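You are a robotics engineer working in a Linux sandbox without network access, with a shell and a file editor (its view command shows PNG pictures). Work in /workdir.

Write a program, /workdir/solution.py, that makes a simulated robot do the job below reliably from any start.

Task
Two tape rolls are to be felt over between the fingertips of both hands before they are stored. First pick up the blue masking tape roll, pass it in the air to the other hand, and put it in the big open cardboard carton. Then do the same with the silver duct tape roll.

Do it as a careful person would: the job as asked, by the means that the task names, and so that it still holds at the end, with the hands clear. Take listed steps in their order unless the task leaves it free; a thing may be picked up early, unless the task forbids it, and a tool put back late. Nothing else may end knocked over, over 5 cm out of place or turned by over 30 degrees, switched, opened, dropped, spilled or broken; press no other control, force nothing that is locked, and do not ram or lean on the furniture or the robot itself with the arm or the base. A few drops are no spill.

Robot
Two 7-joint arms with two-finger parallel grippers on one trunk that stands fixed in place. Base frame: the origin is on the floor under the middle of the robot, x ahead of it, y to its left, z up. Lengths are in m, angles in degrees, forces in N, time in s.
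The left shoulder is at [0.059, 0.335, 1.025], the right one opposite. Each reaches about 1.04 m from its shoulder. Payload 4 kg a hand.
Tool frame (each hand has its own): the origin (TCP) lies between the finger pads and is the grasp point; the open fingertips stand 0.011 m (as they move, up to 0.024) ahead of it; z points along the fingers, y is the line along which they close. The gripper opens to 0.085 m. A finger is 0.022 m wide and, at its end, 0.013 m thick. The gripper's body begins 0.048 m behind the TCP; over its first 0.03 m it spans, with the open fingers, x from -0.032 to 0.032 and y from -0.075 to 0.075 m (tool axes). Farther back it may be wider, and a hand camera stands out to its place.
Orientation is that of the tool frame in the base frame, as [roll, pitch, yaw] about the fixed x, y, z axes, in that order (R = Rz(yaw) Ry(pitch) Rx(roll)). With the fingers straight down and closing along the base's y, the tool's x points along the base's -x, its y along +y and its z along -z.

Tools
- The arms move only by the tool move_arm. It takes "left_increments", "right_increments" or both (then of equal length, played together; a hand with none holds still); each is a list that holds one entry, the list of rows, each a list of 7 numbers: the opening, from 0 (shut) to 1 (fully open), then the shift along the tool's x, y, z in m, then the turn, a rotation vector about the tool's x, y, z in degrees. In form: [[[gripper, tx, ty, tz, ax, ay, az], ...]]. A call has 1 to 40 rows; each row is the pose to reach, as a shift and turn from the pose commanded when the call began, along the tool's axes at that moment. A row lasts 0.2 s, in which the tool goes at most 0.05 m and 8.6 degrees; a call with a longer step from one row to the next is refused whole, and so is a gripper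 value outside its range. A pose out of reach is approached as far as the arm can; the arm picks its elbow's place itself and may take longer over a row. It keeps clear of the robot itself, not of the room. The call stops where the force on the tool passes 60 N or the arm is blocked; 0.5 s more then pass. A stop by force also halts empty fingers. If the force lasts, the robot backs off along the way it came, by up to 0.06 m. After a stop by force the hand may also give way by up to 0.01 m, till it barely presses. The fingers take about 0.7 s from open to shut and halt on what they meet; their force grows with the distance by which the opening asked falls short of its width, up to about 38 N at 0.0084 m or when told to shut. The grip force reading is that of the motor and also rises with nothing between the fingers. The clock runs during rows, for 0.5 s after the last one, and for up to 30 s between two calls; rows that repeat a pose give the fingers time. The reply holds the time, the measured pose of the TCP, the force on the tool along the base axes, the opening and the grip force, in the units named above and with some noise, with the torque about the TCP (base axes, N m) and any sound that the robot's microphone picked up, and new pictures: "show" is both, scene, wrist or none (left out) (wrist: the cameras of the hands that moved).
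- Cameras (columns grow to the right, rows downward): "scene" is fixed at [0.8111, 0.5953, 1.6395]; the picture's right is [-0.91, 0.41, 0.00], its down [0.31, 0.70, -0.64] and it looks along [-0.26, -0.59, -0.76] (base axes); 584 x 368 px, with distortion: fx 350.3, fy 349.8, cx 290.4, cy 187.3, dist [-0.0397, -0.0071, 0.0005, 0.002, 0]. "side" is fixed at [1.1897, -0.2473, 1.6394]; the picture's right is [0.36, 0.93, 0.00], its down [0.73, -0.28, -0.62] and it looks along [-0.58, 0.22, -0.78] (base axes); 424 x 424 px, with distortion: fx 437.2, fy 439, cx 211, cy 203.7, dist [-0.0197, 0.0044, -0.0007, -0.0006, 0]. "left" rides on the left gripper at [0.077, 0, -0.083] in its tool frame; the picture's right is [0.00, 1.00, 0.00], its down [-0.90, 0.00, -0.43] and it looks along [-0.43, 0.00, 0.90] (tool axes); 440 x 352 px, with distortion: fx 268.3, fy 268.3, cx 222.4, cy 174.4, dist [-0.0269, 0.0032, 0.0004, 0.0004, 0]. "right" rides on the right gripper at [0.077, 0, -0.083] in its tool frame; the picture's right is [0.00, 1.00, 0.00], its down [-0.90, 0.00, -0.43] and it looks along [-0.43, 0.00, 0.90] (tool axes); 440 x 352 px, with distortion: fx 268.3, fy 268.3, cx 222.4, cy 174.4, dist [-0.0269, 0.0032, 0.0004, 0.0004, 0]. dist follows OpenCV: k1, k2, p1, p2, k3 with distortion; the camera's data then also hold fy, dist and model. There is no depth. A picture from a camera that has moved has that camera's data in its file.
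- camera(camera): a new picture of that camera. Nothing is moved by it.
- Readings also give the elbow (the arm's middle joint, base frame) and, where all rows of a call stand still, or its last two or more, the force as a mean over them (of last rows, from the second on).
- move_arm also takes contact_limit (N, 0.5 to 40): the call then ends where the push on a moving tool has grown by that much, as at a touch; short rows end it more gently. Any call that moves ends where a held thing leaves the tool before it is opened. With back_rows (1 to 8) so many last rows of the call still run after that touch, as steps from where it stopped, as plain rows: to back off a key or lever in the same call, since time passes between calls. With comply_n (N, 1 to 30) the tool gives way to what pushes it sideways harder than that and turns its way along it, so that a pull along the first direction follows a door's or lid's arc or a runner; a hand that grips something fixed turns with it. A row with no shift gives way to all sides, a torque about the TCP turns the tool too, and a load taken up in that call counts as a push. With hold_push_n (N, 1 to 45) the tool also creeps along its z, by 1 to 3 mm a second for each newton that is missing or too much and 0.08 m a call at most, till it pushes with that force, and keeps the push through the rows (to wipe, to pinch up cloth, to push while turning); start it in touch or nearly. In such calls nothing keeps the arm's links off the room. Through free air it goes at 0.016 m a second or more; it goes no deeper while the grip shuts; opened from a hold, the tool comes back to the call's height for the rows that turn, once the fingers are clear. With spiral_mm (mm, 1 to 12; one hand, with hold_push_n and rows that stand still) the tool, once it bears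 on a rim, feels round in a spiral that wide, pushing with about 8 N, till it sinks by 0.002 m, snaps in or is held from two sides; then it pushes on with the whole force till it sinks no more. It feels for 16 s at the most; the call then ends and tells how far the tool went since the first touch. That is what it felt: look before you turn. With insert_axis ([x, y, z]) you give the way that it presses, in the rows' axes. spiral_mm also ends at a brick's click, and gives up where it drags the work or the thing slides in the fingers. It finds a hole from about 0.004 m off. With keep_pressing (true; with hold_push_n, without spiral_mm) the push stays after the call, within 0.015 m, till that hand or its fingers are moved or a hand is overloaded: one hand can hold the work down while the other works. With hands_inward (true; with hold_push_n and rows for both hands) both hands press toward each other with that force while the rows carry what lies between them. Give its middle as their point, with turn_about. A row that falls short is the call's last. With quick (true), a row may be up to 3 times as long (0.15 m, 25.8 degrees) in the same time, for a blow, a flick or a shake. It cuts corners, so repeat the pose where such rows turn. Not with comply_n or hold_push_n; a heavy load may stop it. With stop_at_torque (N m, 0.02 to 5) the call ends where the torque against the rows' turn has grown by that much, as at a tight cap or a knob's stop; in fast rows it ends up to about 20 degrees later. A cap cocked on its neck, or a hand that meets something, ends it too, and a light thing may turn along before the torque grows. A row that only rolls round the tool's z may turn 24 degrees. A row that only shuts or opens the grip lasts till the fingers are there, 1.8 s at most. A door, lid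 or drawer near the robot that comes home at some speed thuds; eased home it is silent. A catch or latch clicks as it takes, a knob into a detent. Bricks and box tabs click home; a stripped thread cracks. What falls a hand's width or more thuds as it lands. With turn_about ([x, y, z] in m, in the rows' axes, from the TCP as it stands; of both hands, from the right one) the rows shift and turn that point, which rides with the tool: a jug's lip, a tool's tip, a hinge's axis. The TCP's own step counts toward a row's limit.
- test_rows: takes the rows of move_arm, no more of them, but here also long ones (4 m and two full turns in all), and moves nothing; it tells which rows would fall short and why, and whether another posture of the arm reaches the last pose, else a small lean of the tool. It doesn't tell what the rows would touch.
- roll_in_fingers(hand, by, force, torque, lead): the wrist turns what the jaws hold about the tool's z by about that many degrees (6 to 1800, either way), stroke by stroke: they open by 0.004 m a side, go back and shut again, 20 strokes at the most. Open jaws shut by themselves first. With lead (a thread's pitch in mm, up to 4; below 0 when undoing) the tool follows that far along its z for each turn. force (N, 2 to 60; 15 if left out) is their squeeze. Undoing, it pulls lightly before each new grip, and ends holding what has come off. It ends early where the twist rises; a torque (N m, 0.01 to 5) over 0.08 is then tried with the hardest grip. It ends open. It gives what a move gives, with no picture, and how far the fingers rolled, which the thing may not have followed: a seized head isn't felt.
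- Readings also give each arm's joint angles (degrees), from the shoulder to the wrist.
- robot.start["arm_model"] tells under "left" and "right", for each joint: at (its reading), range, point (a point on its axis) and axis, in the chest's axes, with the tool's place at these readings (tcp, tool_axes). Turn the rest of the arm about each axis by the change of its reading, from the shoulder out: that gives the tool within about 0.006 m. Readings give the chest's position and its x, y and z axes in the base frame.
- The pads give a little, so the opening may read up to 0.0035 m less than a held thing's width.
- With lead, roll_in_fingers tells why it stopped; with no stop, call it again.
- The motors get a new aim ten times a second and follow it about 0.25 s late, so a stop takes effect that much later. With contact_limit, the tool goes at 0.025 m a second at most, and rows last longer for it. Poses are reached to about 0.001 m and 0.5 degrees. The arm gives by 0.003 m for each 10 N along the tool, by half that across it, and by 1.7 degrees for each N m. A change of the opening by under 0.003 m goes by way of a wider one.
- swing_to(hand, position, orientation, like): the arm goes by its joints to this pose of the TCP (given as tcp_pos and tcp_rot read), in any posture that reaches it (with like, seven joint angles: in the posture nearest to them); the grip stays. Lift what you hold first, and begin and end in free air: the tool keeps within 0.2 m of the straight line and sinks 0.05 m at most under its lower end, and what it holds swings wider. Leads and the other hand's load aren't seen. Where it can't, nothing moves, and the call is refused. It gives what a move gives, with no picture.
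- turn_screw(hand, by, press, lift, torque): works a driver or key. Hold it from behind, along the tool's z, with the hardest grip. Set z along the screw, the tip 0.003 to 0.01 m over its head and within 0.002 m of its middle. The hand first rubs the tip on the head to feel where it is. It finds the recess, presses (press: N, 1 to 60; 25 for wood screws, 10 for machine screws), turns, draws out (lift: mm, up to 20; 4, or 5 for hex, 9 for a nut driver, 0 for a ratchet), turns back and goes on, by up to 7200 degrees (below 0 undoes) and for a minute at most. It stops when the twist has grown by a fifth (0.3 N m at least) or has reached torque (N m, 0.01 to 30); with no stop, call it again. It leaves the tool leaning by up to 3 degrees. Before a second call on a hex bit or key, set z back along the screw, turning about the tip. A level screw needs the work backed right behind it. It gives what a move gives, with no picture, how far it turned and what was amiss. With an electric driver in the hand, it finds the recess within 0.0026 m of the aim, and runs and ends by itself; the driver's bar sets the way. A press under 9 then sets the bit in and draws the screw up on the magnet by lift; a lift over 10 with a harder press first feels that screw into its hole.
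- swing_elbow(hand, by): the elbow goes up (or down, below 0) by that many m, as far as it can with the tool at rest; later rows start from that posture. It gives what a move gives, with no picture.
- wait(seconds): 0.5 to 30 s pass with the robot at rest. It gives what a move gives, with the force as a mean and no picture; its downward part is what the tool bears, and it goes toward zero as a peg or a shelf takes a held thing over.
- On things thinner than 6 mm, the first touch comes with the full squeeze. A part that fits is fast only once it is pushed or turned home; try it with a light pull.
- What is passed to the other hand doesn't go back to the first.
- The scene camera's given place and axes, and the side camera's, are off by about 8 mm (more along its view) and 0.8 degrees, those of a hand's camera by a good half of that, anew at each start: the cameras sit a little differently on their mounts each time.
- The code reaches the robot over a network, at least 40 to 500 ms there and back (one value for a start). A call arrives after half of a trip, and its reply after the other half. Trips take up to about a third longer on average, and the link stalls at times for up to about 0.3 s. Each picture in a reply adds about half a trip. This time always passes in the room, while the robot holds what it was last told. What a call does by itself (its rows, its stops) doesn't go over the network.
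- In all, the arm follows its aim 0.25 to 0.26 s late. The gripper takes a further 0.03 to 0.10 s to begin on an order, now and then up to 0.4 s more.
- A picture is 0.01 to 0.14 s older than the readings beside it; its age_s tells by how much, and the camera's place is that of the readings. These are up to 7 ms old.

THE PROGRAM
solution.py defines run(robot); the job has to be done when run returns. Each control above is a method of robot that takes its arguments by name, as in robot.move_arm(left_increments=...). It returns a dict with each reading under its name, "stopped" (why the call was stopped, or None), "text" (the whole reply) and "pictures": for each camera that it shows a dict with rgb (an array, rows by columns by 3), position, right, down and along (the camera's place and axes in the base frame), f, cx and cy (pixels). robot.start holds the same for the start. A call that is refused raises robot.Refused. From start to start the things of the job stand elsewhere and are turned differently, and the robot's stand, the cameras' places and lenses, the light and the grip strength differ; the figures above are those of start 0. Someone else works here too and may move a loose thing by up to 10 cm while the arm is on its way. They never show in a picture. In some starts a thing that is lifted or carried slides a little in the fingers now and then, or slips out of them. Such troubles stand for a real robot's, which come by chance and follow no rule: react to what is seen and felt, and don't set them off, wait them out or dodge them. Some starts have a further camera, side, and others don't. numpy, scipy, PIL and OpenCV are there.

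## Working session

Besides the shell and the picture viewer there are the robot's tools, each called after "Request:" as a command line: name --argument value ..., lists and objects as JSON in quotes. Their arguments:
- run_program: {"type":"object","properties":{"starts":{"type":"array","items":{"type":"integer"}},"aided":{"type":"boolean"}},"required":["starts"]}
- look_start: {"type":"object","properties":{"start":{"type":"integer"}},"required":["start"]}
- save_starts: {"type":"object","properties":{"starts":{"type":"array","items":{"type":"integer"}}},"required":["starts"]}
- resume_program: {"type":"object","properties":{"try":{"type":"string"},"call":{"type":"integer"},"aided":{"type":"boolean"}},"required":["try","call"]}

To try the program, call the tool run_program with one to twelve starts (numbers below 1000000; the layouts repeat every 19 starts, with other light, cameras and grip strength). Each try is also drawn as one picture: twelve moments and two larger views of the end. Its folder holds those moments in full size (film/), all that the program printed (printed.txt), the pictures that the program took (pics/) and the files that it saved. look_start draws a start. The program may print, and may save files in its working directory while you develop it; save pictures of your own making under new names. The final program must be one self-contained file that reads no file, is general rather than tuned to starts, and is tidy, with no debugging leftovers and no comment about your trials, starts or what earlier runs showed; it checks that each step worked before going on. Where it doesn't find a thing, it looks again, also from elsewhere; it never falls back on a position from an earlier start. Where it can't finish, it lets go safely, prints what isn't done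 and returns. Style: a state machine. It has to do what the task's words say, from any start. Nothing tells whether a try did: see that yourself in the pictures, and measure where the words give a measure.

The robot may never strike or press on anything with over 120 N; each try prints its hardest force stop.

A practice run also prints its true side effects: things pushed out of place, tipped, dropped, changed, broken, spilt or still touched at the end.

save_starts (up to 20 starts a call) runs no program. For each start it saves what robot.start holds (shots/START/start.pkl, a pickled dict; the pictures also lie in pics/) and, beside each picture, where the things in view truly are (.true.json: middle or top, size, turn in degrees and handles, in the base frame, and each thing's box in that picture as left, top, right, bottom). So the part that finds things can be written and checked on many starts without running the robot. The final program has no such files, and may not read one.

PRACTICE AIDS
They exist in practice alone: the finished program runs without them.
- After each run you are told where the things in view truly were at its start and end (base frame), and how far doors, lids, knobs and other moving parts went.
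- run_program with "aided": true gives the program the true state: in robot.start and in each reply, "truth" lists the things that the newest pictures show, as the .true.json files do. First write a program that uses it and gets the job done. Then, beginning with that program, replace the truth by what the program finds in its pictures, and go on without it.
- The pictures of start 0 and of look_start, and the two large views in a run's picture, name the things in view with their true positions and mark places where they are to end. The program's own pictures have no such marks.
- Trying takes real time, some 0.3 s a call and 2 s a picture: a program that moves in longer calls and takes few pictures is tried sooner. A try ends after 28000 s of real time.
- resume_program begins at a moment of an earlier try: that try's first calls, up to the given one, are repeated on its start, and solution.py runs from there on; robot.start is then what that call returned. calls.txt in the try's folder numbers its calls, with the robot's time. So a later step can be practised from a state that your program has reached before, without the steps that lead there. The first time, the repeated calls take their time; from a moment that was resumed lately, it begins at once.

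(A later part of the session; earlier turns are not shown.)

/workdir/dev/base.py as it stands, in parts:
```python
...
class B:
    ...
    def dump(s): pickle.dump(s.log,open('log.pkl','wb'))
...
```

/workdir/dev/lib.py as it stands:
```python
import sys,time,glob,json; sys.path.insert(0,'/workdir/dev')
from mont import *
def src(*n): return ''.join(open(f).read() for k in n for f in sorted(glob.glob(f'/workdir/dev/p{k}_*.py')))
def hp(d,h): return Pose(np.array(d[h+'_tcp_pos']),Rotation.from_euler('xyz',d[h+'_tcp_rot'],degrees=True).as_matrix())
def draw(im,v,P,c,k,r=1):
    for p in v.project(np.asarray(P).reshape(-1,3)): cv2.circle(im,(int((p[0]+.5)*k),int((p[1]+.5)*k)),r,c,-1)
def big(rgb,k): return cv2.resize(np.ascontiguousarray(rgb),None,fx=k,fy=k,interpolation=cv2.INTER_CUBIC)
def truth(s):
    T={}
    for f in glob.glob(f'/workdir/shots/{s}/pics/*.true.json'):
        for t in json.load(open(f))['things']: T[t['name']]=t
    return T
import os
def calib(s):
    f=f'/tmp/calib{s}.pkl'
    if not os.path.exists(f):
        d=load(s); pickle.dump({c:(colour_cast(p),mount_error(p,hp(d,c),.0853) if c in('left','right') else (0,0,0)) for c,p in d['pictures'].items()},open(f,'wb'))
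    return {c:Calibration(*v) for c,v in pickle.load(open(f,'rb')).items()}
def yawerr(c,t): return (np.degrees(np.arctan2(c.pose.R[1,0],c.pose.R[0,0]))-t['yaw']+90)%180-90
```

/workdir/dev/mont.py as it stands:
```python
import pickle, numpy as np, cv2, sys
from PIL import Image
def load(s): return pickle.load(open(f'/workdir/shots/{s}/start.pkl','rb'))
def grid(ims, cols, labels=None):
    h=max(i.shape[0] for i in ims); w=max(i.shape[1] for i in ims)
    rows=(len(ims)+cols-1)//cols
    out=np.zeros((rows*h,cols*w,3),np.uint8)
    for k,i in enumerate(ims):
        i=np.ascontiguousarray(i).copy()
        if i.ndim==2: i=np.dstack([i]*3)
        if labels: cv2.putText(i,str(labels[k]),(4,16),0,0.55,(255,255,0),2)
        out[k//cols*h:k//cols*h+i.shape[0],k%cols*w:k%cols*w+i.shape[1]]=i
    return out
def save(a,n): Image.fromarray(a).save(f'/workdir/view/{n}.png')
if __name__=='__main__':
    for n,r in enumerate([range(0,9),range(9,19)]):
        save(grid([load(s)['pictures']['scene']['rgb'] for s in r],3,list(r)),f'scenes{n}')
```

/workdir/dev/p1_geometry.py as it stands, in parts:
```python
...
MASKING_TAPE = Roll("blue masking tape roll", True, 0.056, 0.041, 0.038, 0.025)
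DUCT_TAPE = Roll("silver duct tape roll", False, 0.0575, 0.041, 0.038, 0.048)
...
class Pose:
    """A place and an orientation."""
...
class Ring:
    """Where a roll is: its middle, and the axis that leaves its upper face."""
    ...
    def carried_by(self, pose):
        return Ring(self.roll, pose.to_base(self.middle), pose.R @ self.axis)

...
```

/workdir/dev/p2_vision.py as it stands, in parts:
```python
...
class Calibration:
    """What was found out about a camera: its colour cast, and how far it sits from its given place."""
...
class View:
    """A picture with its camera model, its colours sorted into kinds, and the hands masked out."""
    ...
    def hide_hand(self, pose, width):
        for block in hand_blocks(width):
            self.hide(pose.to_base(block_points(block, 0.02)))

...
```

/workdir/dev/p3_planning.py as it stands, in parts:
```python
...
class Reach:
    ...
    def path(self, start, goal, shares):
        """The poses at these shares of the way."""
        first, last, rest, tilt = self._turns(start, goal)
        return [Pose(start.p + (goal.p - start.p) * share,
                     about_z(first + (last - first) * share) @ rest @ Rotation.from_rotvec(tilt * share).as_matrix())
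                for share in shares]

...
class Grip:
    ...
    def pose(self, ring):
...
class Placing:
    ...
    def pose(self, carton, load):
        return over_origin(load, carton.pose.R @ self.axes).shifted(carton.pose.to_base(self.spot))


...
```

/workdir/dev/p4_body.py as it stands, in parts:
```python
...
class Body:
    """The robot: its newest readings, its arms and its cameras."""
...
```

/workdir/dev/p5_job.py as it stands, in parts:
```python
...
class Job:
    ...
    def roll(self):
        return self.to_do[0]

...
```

```bash
cd /workdir && wc -l dev/p*.py; sed -n 1,62p runs/007_start0/log.txt | sed 's/np.float64//g; s/array//g' | cut -c1-330; ls runs/007_start0/pics | head -40 | tr '\n' ' '
```

```text
  238 dev/p1_geometry.py
  358 dev/p2_vision.py
  287 dev/p3_planning.py
  152 dev/p4_body.py
  400 dev/p5_job.py
 1435 total
t=0.0 == prepare L=[0.423 0.181 1.097] w=0.0855 R=[ 0.427 -0.17   1.143] w=0.0855 loads [None, None] rings {} carton None
   t=7.1 move left [0.4657, 0.2586, 1.0966] w=0.0855 F=[0.4, 0.6, -0.5] j=[-17, 14, -23, 83, -7, 82, 86]  
   t=12.3 move left [0.5089, 0.3353, 1.0942] w=0.0855 F=[-0.4, 0.6, -0.2] j=[-14, 2, -13, 101, 0, 52, 1]  
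   t=17.6 move right [0.4689, -0.253, 1.1183] w=0.0855 F=[-0.8, 0.5, -0.2] j=[-10, 14, -16, 79, -9, 86, 86]  
   t=22.8 move right [0.5088, -0.335, 1.0947] w=0.0855 F=[0.2, 0.0, -0.9] j=[-8, 2, -7, 101, 0, 52, 1]  
t=22.8 == survey L=[0.509 0.335 1.094] w=0.0855 R=[ 0.509 -0.335  1.095] w=0.0855 loads [None, None] rings {} carton None
   t=27.6 move right [0.5899, -0.2827, 1.1361] w=0.0855 F=[0.6, 0.2, -0.1] j=[-2, 16, -9, 75, 3, 69, -2]  
   t=31.6 move right [0.5099, -0.3362, 1.0962] w=0.0855 F=[-0.7, 0.2, 0.1] j=[-8, 2, -7, 101, 0, 52, 2]  
t=31.6 == find_roll L=[0.509 0.335 1.094] w=0.0855 R=[ 0.51  -0.336  1.096] w=0.0855 loads [None, None] rings {'blue': (([0.6258, 0.1424, 0.7245]), 1), 'silv': (([0.6716, 0.3138, 0.7374]), 1)} carton (([ 0.6598, -0.2701,  0.712 ]), 82.7)
   t=34.0 move left [0.5545, 0.1669, 1.0389] w=0.0855 F=[0.1, 0.1, 0.5] j=[3, 17, -20, 92, 9, 52, -7]  
t=34.0 == pick L=[0.554 0.167 1.039] w=0.0855 R=[ 0.51  -0.336  1.096] w=0.0855 loads [None, None] rings {'blue': (([0.6261, 0.1416, 0.7245]), 1), 'silv': (([0.6716, 0.3138, 0.7374]), 1)} carton (([ 0.6598, -0.2701,  0.712 ]), 82.7)
   t=38.1 move left [0.5379, 0.1756, 0.8462] w=0.0473 F=[0.3, 0.4, -0.3] j=[-28, 42, -44, 121, 10, 1, 39]  
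   t=42.0 move left [0.5678, 0.1404, 0.7859] w=0.0473 F=[0.1, -0.5, 0.0] j=[-16, 49, -34, 116, 9, -5, 38] G 
   t=45.1 move left [0.5871, 0.1173, 0.7394] w=0.0473 F=[0.9, -1.0, -0.7] j=[-9, 55, -29, 111, 9, -9, 38] G 
   t=47.1 move left [0.5872, 0.1172, 0.7402] w=0.0195 F=[0.0, 0.3, -0.7] j=[-9, 55, -29, 111, 9, -8, 38]  
   t=48.9 move left [0.5866, 0.1172, 0.8302] w=0.0195 F=[-0.7, 0.3, -0.4] j=[-12, 44, -34, 110, 7, 4, 35]  
t=48.9 == present L=[0.587 0.117 0.83 ] w=0.0195 R=[ 0.51  -0.336  1.096] w=0.0855 loads [(([-0.0051, -0.0466,  0.017 ]), 34.7), None] rings {'silv': (([0.6716, 0.3138, 0.7374]), 1)} carton (([ 0.6598, -0.2701,  0.712 ]), 82.7)
   t=52.3 move left [0.5811, 0.1475, 0.8314] w=0.0195 F=[-0.1, 0.5, -0.1] j=[-30, 63, -58, 89, 20, 43, 70]  
t=52.3 == take L=[0.581 0.148 0.831] w=0.0195 R=[ 0.51  -0.336  1.096] w=0.0855 loads [(([-0.0045, -0.044 ,  0.018 ]), 35.2), None] rings {'silv': (([0.6716, 0.3138, 0.7374]), 1)} carton (([ 0.6598, -0.2701,  0.712 ]), 82.7)
   t=58.0 move right [0.6707, 0.0714, 0.9411] w=0.0472 F=[0.2, -0.7, -0.1] j=[12, 59, -31, 44, 0, 67, 64]  
   t=61.9 move right [0.6693, 0.1066, 0.8756] w=0.0472 F=[0.0, 0.3, 0.2] j=[16, 64, -30, 44, 0, 61, 63] G 
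   t=64.9 move right [0.6693, 0.1341, 0.828] w=0.0472 F=[-0.5, -0.5, 0.1] j=[18, 69, -29, 42, 0, 57, 63] G 
t=64.9 == recover L=[0.581 0.147 0.831] w=0.0186 R=[0.669 0.134 0.828] w=0.0472 loads [(([-0.0045, -0.044 ,  0.018 ]), 35.2), None] rings {'silv': (([0.6716, 0.3138, 0.7374]), 1)} carton (([ 0.6598, -0.2701,  0.712 ]), 82.7)
   t=67.2 wait right [0.6691, 0.1341, 0.8281] w=0.0472 F=[-0.3, 0.6, 1.0] j=[18, 69, -29, 42, 0, 57, 63]  
   t=69.2 move right [0.6712, 0.0712, 0.9408] w=0.0472 F=[-0.2, -0.3, -0.3] j=[12, 59, -31, 43, 0, 67, 64]  
   t=74.2 move right [0.5103, -0.3357, 1.096] w=0.0472 F=[-0.3, 0.2, -0.3] j=[-7, 2, -6, 101, -1, 52, 2]  
t=74.2 == present L=[0.581 0.147 0.831] w=0.0186 R=[ 0.51  -0.336  1.096] w=0.0472 loads [(([-0.0045, -0.044 ,  0.018 ]), 35.2), None] rings {'silv': (([0.6716, 0.3138, 0.7374]), 1)} carton (([ 0.6598, -0.2701,  0.712 ]), 82.7)
t=74.2 == take L=[0.581 0.147 0.831] w=0.0186 R=[ 0.51  -0.336  1.096] w=0.0472 loads [(([-0.0043, -0.0441,  0.0179]), 35.2), None] rings {'silv': (([0.6716, 0.3138, 0.7374]), 1)} carton (([ 0.6598, -0.2701,  0.712 ]), 82.7)
   t=80.9 move right [0.672, 0.0701, 0.9403] w=0.0472 F=[0.0, -0.6, -1.5] j=[13, 59, -30, 43, -1, 68, 64]  
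   t=84.7 move right [0.6697, 0.106, 0.8762] w=0.0472 F=[-0.2, 0.2, 0.4] j=[16, 64, -30, 43, 0, 62, 64] G 
   t=87.7 move right [0.6696, 0.1356, 0.8274] w=0.0472 F=[0.6, 0.4, 0.0] j=[19, 69, -29, 41, 0, 58, 64] G 
t=87.7 == recover L=[0.581 0.147 0.831] w=0.0186 R=[0.67  0.136 0.827] w=0.0472 loads [(([-0.0043, -0.0441,  0.0179]), 35.2), None] rings {'silv': (([0.6716, 0.3138, 0.7374]), 1)} carton (([ 0.6598, -0.2701,  0.712 ]), 82.7)
   t=89.8 wait right [0.6697, 0.1353, 0.8278] w=0.0472 F=[-0.5, -0.3, 0.0] j=[19, 69, -29, 41, 0, 58, 64]  
   t=91.7 move right [0.6726, 0.0689, 0.941] w=0.0472 F=[0.5, -0.1, 0.4] j=[12, 59, -30, 42, -1, 68, 64]  
   t=96.7 move right [0.5089, -0.3342, 1.0954] w=0.0472 F=[-0.1, 0.0, 0.5] j=[-6, 2, -6, 101, 0, 52, 0]  
t=96.7 == present L=[0.581 0.147 0.831] w=0.0186 R=[ 0.509 -0.334  1.095] w=0.0472 loads [(([-0.0043, -0.0441,  0.0179]), 35.2), None] rings {'silv': (([0.6716, 0.3138, 0.7374]), 1)} carton (([ 0.6598, -0.2701,  0.712 ]), 82.7)
t=96.7 == take L=[0.581 0.147 0.831] w=0.0186 R=[ 0.509 -0.334  1.095] w=0.0472 loads [(([-0.0043, -0.0441,  0.0179]), 35.0), None] rings {'silv': (([0.6716, 0.3138, 0.7374]), 1)} carton (([ 0.6598, -0.2701,  0.712 ]), 82.7)
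   t=103.4 move right [0.6686, 0.0721, 0.9393] w=0.0472 F=[0.1, -0.2, -0.5] j=[13, 59, -30, 43, -1, 68, 64]  
   t=107.1 move right [0.6697, 0.1061, 0.8764] w=0.0472 F=[0.2, 0.5, -0.6] j=[16, 64, -29, 44, -1, 60, 64] G 
   t=110.2 move right [0.6693, 0.1349, 0.8283] w=0.0472 F=[-0.5, -0.6, 0.4] j=[18, 69, -29, 41, 0, 58, 64] G 
t=110.2 == recover L=[0.581 0.147 0.831] w=0.0186 R=[0.669 0.135 0.828] w=0.0472 loads [(([-0.0043, -0.0441,  0.0179]), 35.0), None] rings {'silv': (([0.6716, 0.3138, 0.7374]), 1)} carton (([ 0.6598, -0.2701,  0.712 ]), 82.7)
   t=112.4 wait right [0.6694, 0.1348, 0.8285] w=0.0472 F=[-0.3, 0.3, -0.6] j=[18, 69, -29, 41, 0, 58, 64]  
   t=114.3 move right [0.6678, 0.0728, 0.9395] w=0.0472 F=[-0.4, 0.1, 0.5] j=[13, 59, -30, 43, -1, 68, 64]  
t=114.3 == put_back L=[0.581 0.147 0.831] w=0.0186 R=[0.668 0.073 0.94 ] w=0.0472 loads [(([-0.0043, -0.0441,  0.0179]), 35.0), None] rings {'silv': (([0.6716, 0.3138, 0.7374]), 1)} carton (([ 0.6598, -0.2701,  0.712 ]), 82.7)
   t=119.3 move right [0.5118, -0.3368, 1.0948] w=0.0472 F=[-0.5, 0.2, -0.7] j=[-7, 2, -5, 101, -1, 52, 2]  
   t=123.3 move left [0.5947, 0.1083, 0.8318] w=0.0186 F=[-0.4, -0.8, 0.1] j=[4, 39, -18, 113, -3, -4, 23]  
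   t=127.3 move left [0.5931, 0.1082, 0.7482] w=0.0186 F=[-0.8, -0.5, -2.6] j=[5, 50, -17, 114, -1, -16, 24] G 
   t=129.6 move left [0.5937, 0.1079, 0.7408] w=0.0186 F=[-0.1, 0.4, 0.8] j=[5, 52, -17, 114, -1, -17, 24] G stopped in row 9 (left hand): the force on the tool changed by as much as was asked; the commanded pose now lies on the row's line, as far along as the tool got
   t=131.4 move left [0.5937, 0.1079, 0.7408] w=0.0471 F=[-0.9, -0.4, 0.9] j=[5, 52, -17, 114, -1, -17, 24]  
   t=133.0 move left [0.595, 0.109, 0.8323] w=0.0471 F=[-0.4, 0.4, 0.8] j=[4, 39, -18, 113, -2, -4, 22]  
t=133.0 == find_roll L=[0.595 0.109 0.832] w=0.0471 R=[ 0.512 -0.337  1.095] w=0.0472 loads [None, None] rings {'silv': (([0.6716, 0.3138, 0.7374]), 1), 'blue': (([0.6248, 0.1402, 0.7238]), 0)} carton (([ 0.6598, -0.2701,  0.712 ]), 82.7)
   t=135.6 move left [0.5533, 0.1647, 1.0377] w=0.0471 F=[0.0, -0.4, 0.1] j=[18, 16, 0, 93, -1, 51, 1]  
t=135.6 == pick L=[0.553 0.165 1.038] w=0.0471 R=[ 0.512 -0.337  1.095] w=0.0472 loads [None, None] rings {'silv': (([0.6716, 0.3138, 0.7374]), 1), 'blue': (([0.6235, 0.1389, 0.725 ]), 1)} carton (([ 0.6598, -0.2701,  0.712 ]), 82.7)
   t=139.6 move left [0.5371, 0.1728, 0.8475] w=0.0471 F=[0.4, -0.3, 0.6] j=[-27, 40, -42, 121, -16, 2, 64]  
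   t=143.5 move left [0.5643, 0.1391, 0.7854] w=0.0471 F=[0.2, 0.9, -0.9] j=[-17, 50, -36, 116, -15, -5, 63] G 
   t=146.6 move left [0.5847, 0.1135, 0.7401] w=0.0471 F=[0.5, 0.2, -1.0] j=[-12, 57, -34, 111, -15, -9, 63] G 
   t=148.7 move left [0.5846, 0.1134, 0.7404] w=0.0202 F=[0.7, -1.1, 0.7] j=[-12, 57, -34, 111, -15, -9, 63]  
   t=150.4 move left [0.5843, 0.1121, 0.831] w=0.0202 F=[-0.2, 0.0, -1.4] j=[-11, 43, -32, 111, -18, 4, 59]  
t=150.4 == present L=[0.584 0.112 0.831] w=0.0202 R=[ 0.512 -0.337  1.095] w=0.0472 loads [(([-0.0058, -0.0472,  0.0169]), 35.0), None] rings {'silv': (([0.6716, 0.3138, 0.7374]), 1)} carton (([ 0.6598, -0.2701,  0.712 ]), 82.7)
   t=153.7 move left [0.5775, 0.1436, 0.8305] w=0.0202 F=[-0.6, 0.9, -1.3] j=[-23, 55, -42, 90, -3, 41, 89]  
t=153.7 == take L=[0.578 0.144 0.83 ] w=0.0202 R=[ 0.512 -0.337  1.095] w=0.0472 loads [(([-0.0042, -0.0454,  0.017 ]), 35.3), None] rings {'silv': (([0.6716, 0.3138, 0.7374]), 1)} carton (([ 0.6598, -0.2701,  0.712 ]), 82.7)
   t=159.5 move right [0.6669, 0.0668, 0.9416] w=0.0472 F=[0.7, -0.2, -0.6] j=[12, 57, -30, 47, -2, 65, 63]  
000_left.json 000_left.png 000_right.json 000_right.png 000_scene.json 000_scene.png 000_side.json 000_side.png 009_left.json 009_left.png 010_scene.json 010_scene.png 011_side.json 011_side.png 013_right.json 013_right.png 016_left.json 016_left.png 018_left.json 018_left.png 022_left.json 022_left.png 024_left.json 024_left.png 027_left.json 027_left.png 030_left.json 030_left.png 034_left.json 034_left.png 038_right.json 038_right.png 040_right.json 040_right.png 043_right.json 043_right.png 048_left.json 048_left.png 050_left.json 050_left.png 
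```

```bash
cd /workdir && cat >> dev/tail.py <<'E'
import pickle as _pk
_looks = []
_picture = Body.picture
def _noted(self, camera):
    _looks.append(dict(cam=camera, t=self.readings['time'], calib=(self.calibrations[camera].cast, self.calibrations[camera].mount_error),
                       hands={a.name: (a.pose.p, a.pose.R, a.width, a.load and (a.load.roll.blue, a.load.middle, a.load.axis)) for a in self.arms}))
    _pk.dump(_looks, open('looks.pkl', 'wb'))
    with open('log.txt', 'a') as o: print(f"   look {len(_looks) - 1} {camera}", file=o)
    return _picture(self, camera)
Body.picture = _noted
E
cat >> dev/lib.py <<'E'
def replay(run,k):
    L=pickle.load(open(f'/workdir/runs/{run}/looks.pkl','rb'))[k]
    f=[f for f in sorted(glob.glob(f'/workdir/runs/{run}/pics/*.png'),key=lambda f:int(os.path.basename(f).split('_')[0])) if not os.path.basename(f).startswith('000')][k]
    assert L['cam'] in f
    pic=picfile(f); v=View(pic,Calibration(*L['calib']))
    for p,R,w,ld in L['hands'].values(): v.hide_hand(Pose(p,R),w)
    loads={h:Ring(MASKING_TAPE if ld[0] else DUCT_TAPE,ld[1],ld[2]).carried_by(Pose(p,R)) for h,(p,R,w,ld) in L['hands'].items() if ld}
    return v,pic,L,loads
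def picfile(f):
    pic=json.load(open(f[:-4]+'.json')); pic['rgb']=np.array(Image.open(f).convert('RGB')); return pic
E
cat runs/007_start0/pics/043_right.json | head -c 900; echo; grep -n "== lower" -A14 runs/007_start0/log.txt | sed 's/np.float64//g; s/array//g' | cut -c1-300 | head -50; grep -n camera runs/007_start0/calls.txt | sed -n '28,50p' | tr '\n' ';'
```

```text
{"position": [0.6687, 0.1596, 0.9376], "right": [1.0, -0.0115, -0.0026], "down": [-0.0117, -0.9967, -0.0802], "along": [-0.0017, 0.0802, -0.9967], "f": 268.3, "cx": 222.4, "cy": 174.4, "fy": 268.3, "dist": [-0.0269, 0.0032, 0.0004, 0.0004, 0], "model": "radial", "age_s": 0.126}
82:t=207.0 == lower L=[0.51  0.335 1.094] w=0.0464 R=[ 0.685 -0.231  0.95 ] w=0.0209 loads [None, (([-0.0036, -0.0477,  0.0149]), 31.9)] rings {'silv': (([0.6716, 0.3138, 0.7374]), 1)} carton (([ 0.6598, -0.2701,  0.712 ]), 82.7)
83-   t=208.5 move right [0.6846, -0.2303, 0.9503] w=0.0209 F=[0.5, -0.4, -0.8] j=[-21, 43, -30, 77, -10, 49, 66]  
84-   t=213.7 move right [0.591, -0.2738, 1.1357] w=0.0206 F=[0.9, 0.5, -0.6] j=[0, 16, -8, 75, 2, 70, -1]  
85-t=213.7 == recover L=[0.51  0.335 1.094] w=0.0464 R=[ 0.591 -0.274  1.136] w=0.0206 loads [None, (([-0.0037, -0.0474,  0.014 ]), 32.1)] rings {'silv': (([0.6716, 0.3138, 0.7374]), 1)} carton (([ 0.6598, -0.2698,  0.712 ]), 83.0)
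86-   t=217.9 wait right [0.591, -0.2737, 1.1356] w=0.0206 F=[0.3, -0.6, -0.1] j=[0, 16, -8, 75, 2, 70, -1]  
87-t=217.9 == carry L=[0.51  0.335 1.094] w=0.0464 R=[ 0.591 -0.274  1.136] w=0.0206 loads [None, (([-0.0037, -0.0474,  0.014 ]), 32.1)] rings {'silv': (([0.6716, 0.3138, 0.7374]), 1)} carton (([ 0.6598, -0.2698,  0.712 ]), 83.0)
88-   t=222.2 move right [0.6828, -0.2283, 0.9507] w=0.0206 F=[-0.4, -0.2, -0.7] j=[-21, 42, -30, 78, -11, 48, 67]  
89:t=222.2 == lower L=[0.51  0.335 1.094] w=0.0464 R=[ 0.683 -0.228  0.951] w=0.0206 loads [None, (([-0.0049, -0.0465,  0.0144]), 32.1)] rings {'silv': (([0.6716, 0.3138, 0.7374]), 1)} carton (([ 0.6598, -0.2698,  0.712 ]), 83.0)
90-   t=223.7 move right [0.6824, -0.2283, 0.9511] w=0.0206 F=[0.3, 0.0, -1.3] j=[-21, 42, -30, 78, -11, 48, 67]  
91-   t=229.2 move right [0.5895, -0.2723, 1.1366] w=0.0206 F=[0.0, 0.9, -0.4] j=[1, 16, -7, 75, 3, 70, -2]  
92-t=229.2 == recover L=[0.51  0.336 1.094] w=0.0464 R=[ 0.59  -0.272  1.137] w=0.0206 loads [None, (([-0.004 , -0.0478,  0.0137]), 32.0)] rings {'silv': (([0.6716, 0.3138, 0.7374]), 1)} carton (([ 0.6598, -0.2704,  0.712 ]), 82.9)
93-   t=232.9 wait right [0.5895, -0.272, 1.1363] w=0.0206 F=[-1.3, -0.2, -0.4] j=[1, 16, -7, 75, 3, 70, -2]  
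94-t=232.9 == carry L=[0.51  0.336 1.094] w=0.0464 R=[ 0.59  -0.272  1.136] w=0.0206 loads [None, (([-0.004 , -0.0478,  0.0137]), 32.0)] rings {'silv': (([0.6716, 0.3138, 0.7374]), 1)} carton (([ 0.6598, -0.2704,  0.712 ]), 82.9)
95-   t=237.2 move right [0.6823, -0.2277, 0.95] w=0.0206 F=[0.3, 0.2, -1.7] j=[-20, 42, -29, 78, -12, 48, 68]  
96:t=237.2 == lower L=[0.51  0.336 1.094] w=0.0464 R=[ 0.682 -0.228  0.95 ] w=0.0206 loads [None, (([-0.0048, -0.0467,  0.0142]), 32.1)] rings {'silv': (([0.6716, 0.3138, 0.7374]), 1)} carton (([ 0.6598, -0.2704,  0.712 ]), 82.9)
97-   t=240.0 move right [0.6811, -0.2312, 0.9047] w=0.0206 F=[-0.5, 0.7, -1.6] j=[-21, 46, -30, 80, -11, 43, 72] G 
98-   t=247.0 move right [0.682, -0.2322, 0.7523] w=0.0206 F=[0.0, -0.8, -1.0] j=[-22, 61, -30, 84, -9, 28, 78] G 
99-   t=249.6 move right [0.6824, -0.2317, 0.744] w=0.0206 F=[-0.1, 0.0, 0.8] j=[-22, 62, -30, 84, -9, 27, 79] G stopped in row 10 (right hand): the force on the tool changed by as much as was asked; the commanded pose now lies on the row's line, as far along as the tool got
100-   t=251.3 move right [0.6824, -0.2317, 0.7439] w=0.047 F=[0.5, -0.4, 0.3] j=[-22, 62, -30, 84, -9, 27, 79]  
101-   t=253.7 move right [0.6813, -0.2323, 0.9493] w=0.047 F=[0.7, 0.0, -0.6] j=[-22, 43, -31, 76, -10, 50, 69]  
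102-t=253.7 == verify L=[0.51  0.336 1.094] w=0.0464 R=[ 0.681 -0.232  0.949] w=0.0470 loads [None, None] rings {'silv': (([0.6716, 0.3138, 0.7374]), 1), 'blue': (([ 0.6424, -0.2062,  0.7303]), 0)} carton (([ 0.6612, -0.2739,  0.712 ]), 84.8)
103-   t=257.5 move right [0.5687, -0.2218, 1.0447] w=0.047 F=[0.3, 0.2, -0.2] j=[7, 16, -7, 92, 2, 52, -2]  
104-   t=261.3 move right [0.5906, -0.284, 1.1363] w=0.0463 F=[0.2, 0.1, 0.1] j=[2, 16, -4, 75, 1, 70, 0]  
105-   t=266.1 move right [0.6166, -0.3326, 1.1364] w=0.0463 F=[0.0, 0.0, 0.9] j=[-17, 27, -13, 59, -11, 84, 57]  
106-   t=271.2 move right [0.5095, -0.3341, 1.095] w=0.0468 F=[0.4, 0.8, -1.2] j=[-8, 2, -7, 101, 0, 52, 1]  
107-t=271.2 == find_roll L=[0.51  0.336 1.094] w=0.0464 R=[ 0.509 -0.334  1.095] w=0.0468 loads [None, None] rings {'silv': (([0.6716, 0.3138, 0.7374]), 1), 'blue': (([ 0.6387, -0.2035,  0.7303]), 3)} carton (([ 0.6598, -0.2717,  0.712 ]), 84.1)
108-   t=272.9 move left [0.5966, 0.3161, 1.0507] w=0.0464 F=[-1.4, 0.0, -0.1] j=[-17, 20, -25, 87, 12, 55, -8]  
109-t=272.9 == pick L=[0.597 0.316 1.051] w=0.0464 R=[ 0.51  -0.334  1.095] w=0.0468 loads [None, None] rings {'silv': (([0.6726, 0.314 , 0.7362]), 1), 'blue': (([ 0.6387, -0.2035,  0.7303]), 3)} carton (([ 0.6598, -0.2717,  0.712 ]), 84.1)
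110-   t=278.8 move left [0.659, 0.4063, 0.8681] w=0.0464 F=[-0.3, -0.3, -0.6] j=[-50, 55, -50, 85, 10, 39, 63]  
76:76 143.6 s camera;78:78 146.7 s camera;81:81 150.6 s camera;84:84 153.8 s camera;87:87 159.6 s camera;89:89 163.4 s camera;91:91 166.6 s camera;95:95 175.3 s camera;97:97 176.0 s camera;100:100 182.0 s camera;102:102 185.9 s camera;104:104 188.9 s camera;109:109 200.2 s camera;113:113 207.1 s camera;115:115 208.6 s camera;116:116 208.8 s camera;118:118 213.7 s camera;120:120 218.0 s camera;123:123 222.3 s camera;125:125 223.8 s camera;126:126 224.0 s camera;128:128 229.3 s camera;130:130 233.0 s camera;
```

```bash
cd /workdir && python - <<'E'
exec(open('/workdir/dev/lib.py').read())
F=sorted(glob.glob('runs/007_start0/pics/*right.png')); print([os.path.basename(f)[:3] for f in F])
F5=sorted(glob.glob('runs/007_start5/pics/*right.png'))
S=F[2:5]+F5[4:5]+F[16:24]
save(grid([np.array(Image.open(f).convert('RGB')) for f in S],4,[os.path.basename(f)[:3] for f in S]),'a')
E
```

```text
['000', '013', '038', '040', '043', '054', '056', '059', '070', '072', '075', '108', '111', '113', '123', '126', '128', '134', '138', '143', '145', '149', '154', '156', '160', '162', '169', '170', '174', '176', '197', '199', '202', '208', '211', '215', '218', '221', '224', '227', '230', '234', '237', '240', '243', '246', '249']
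```

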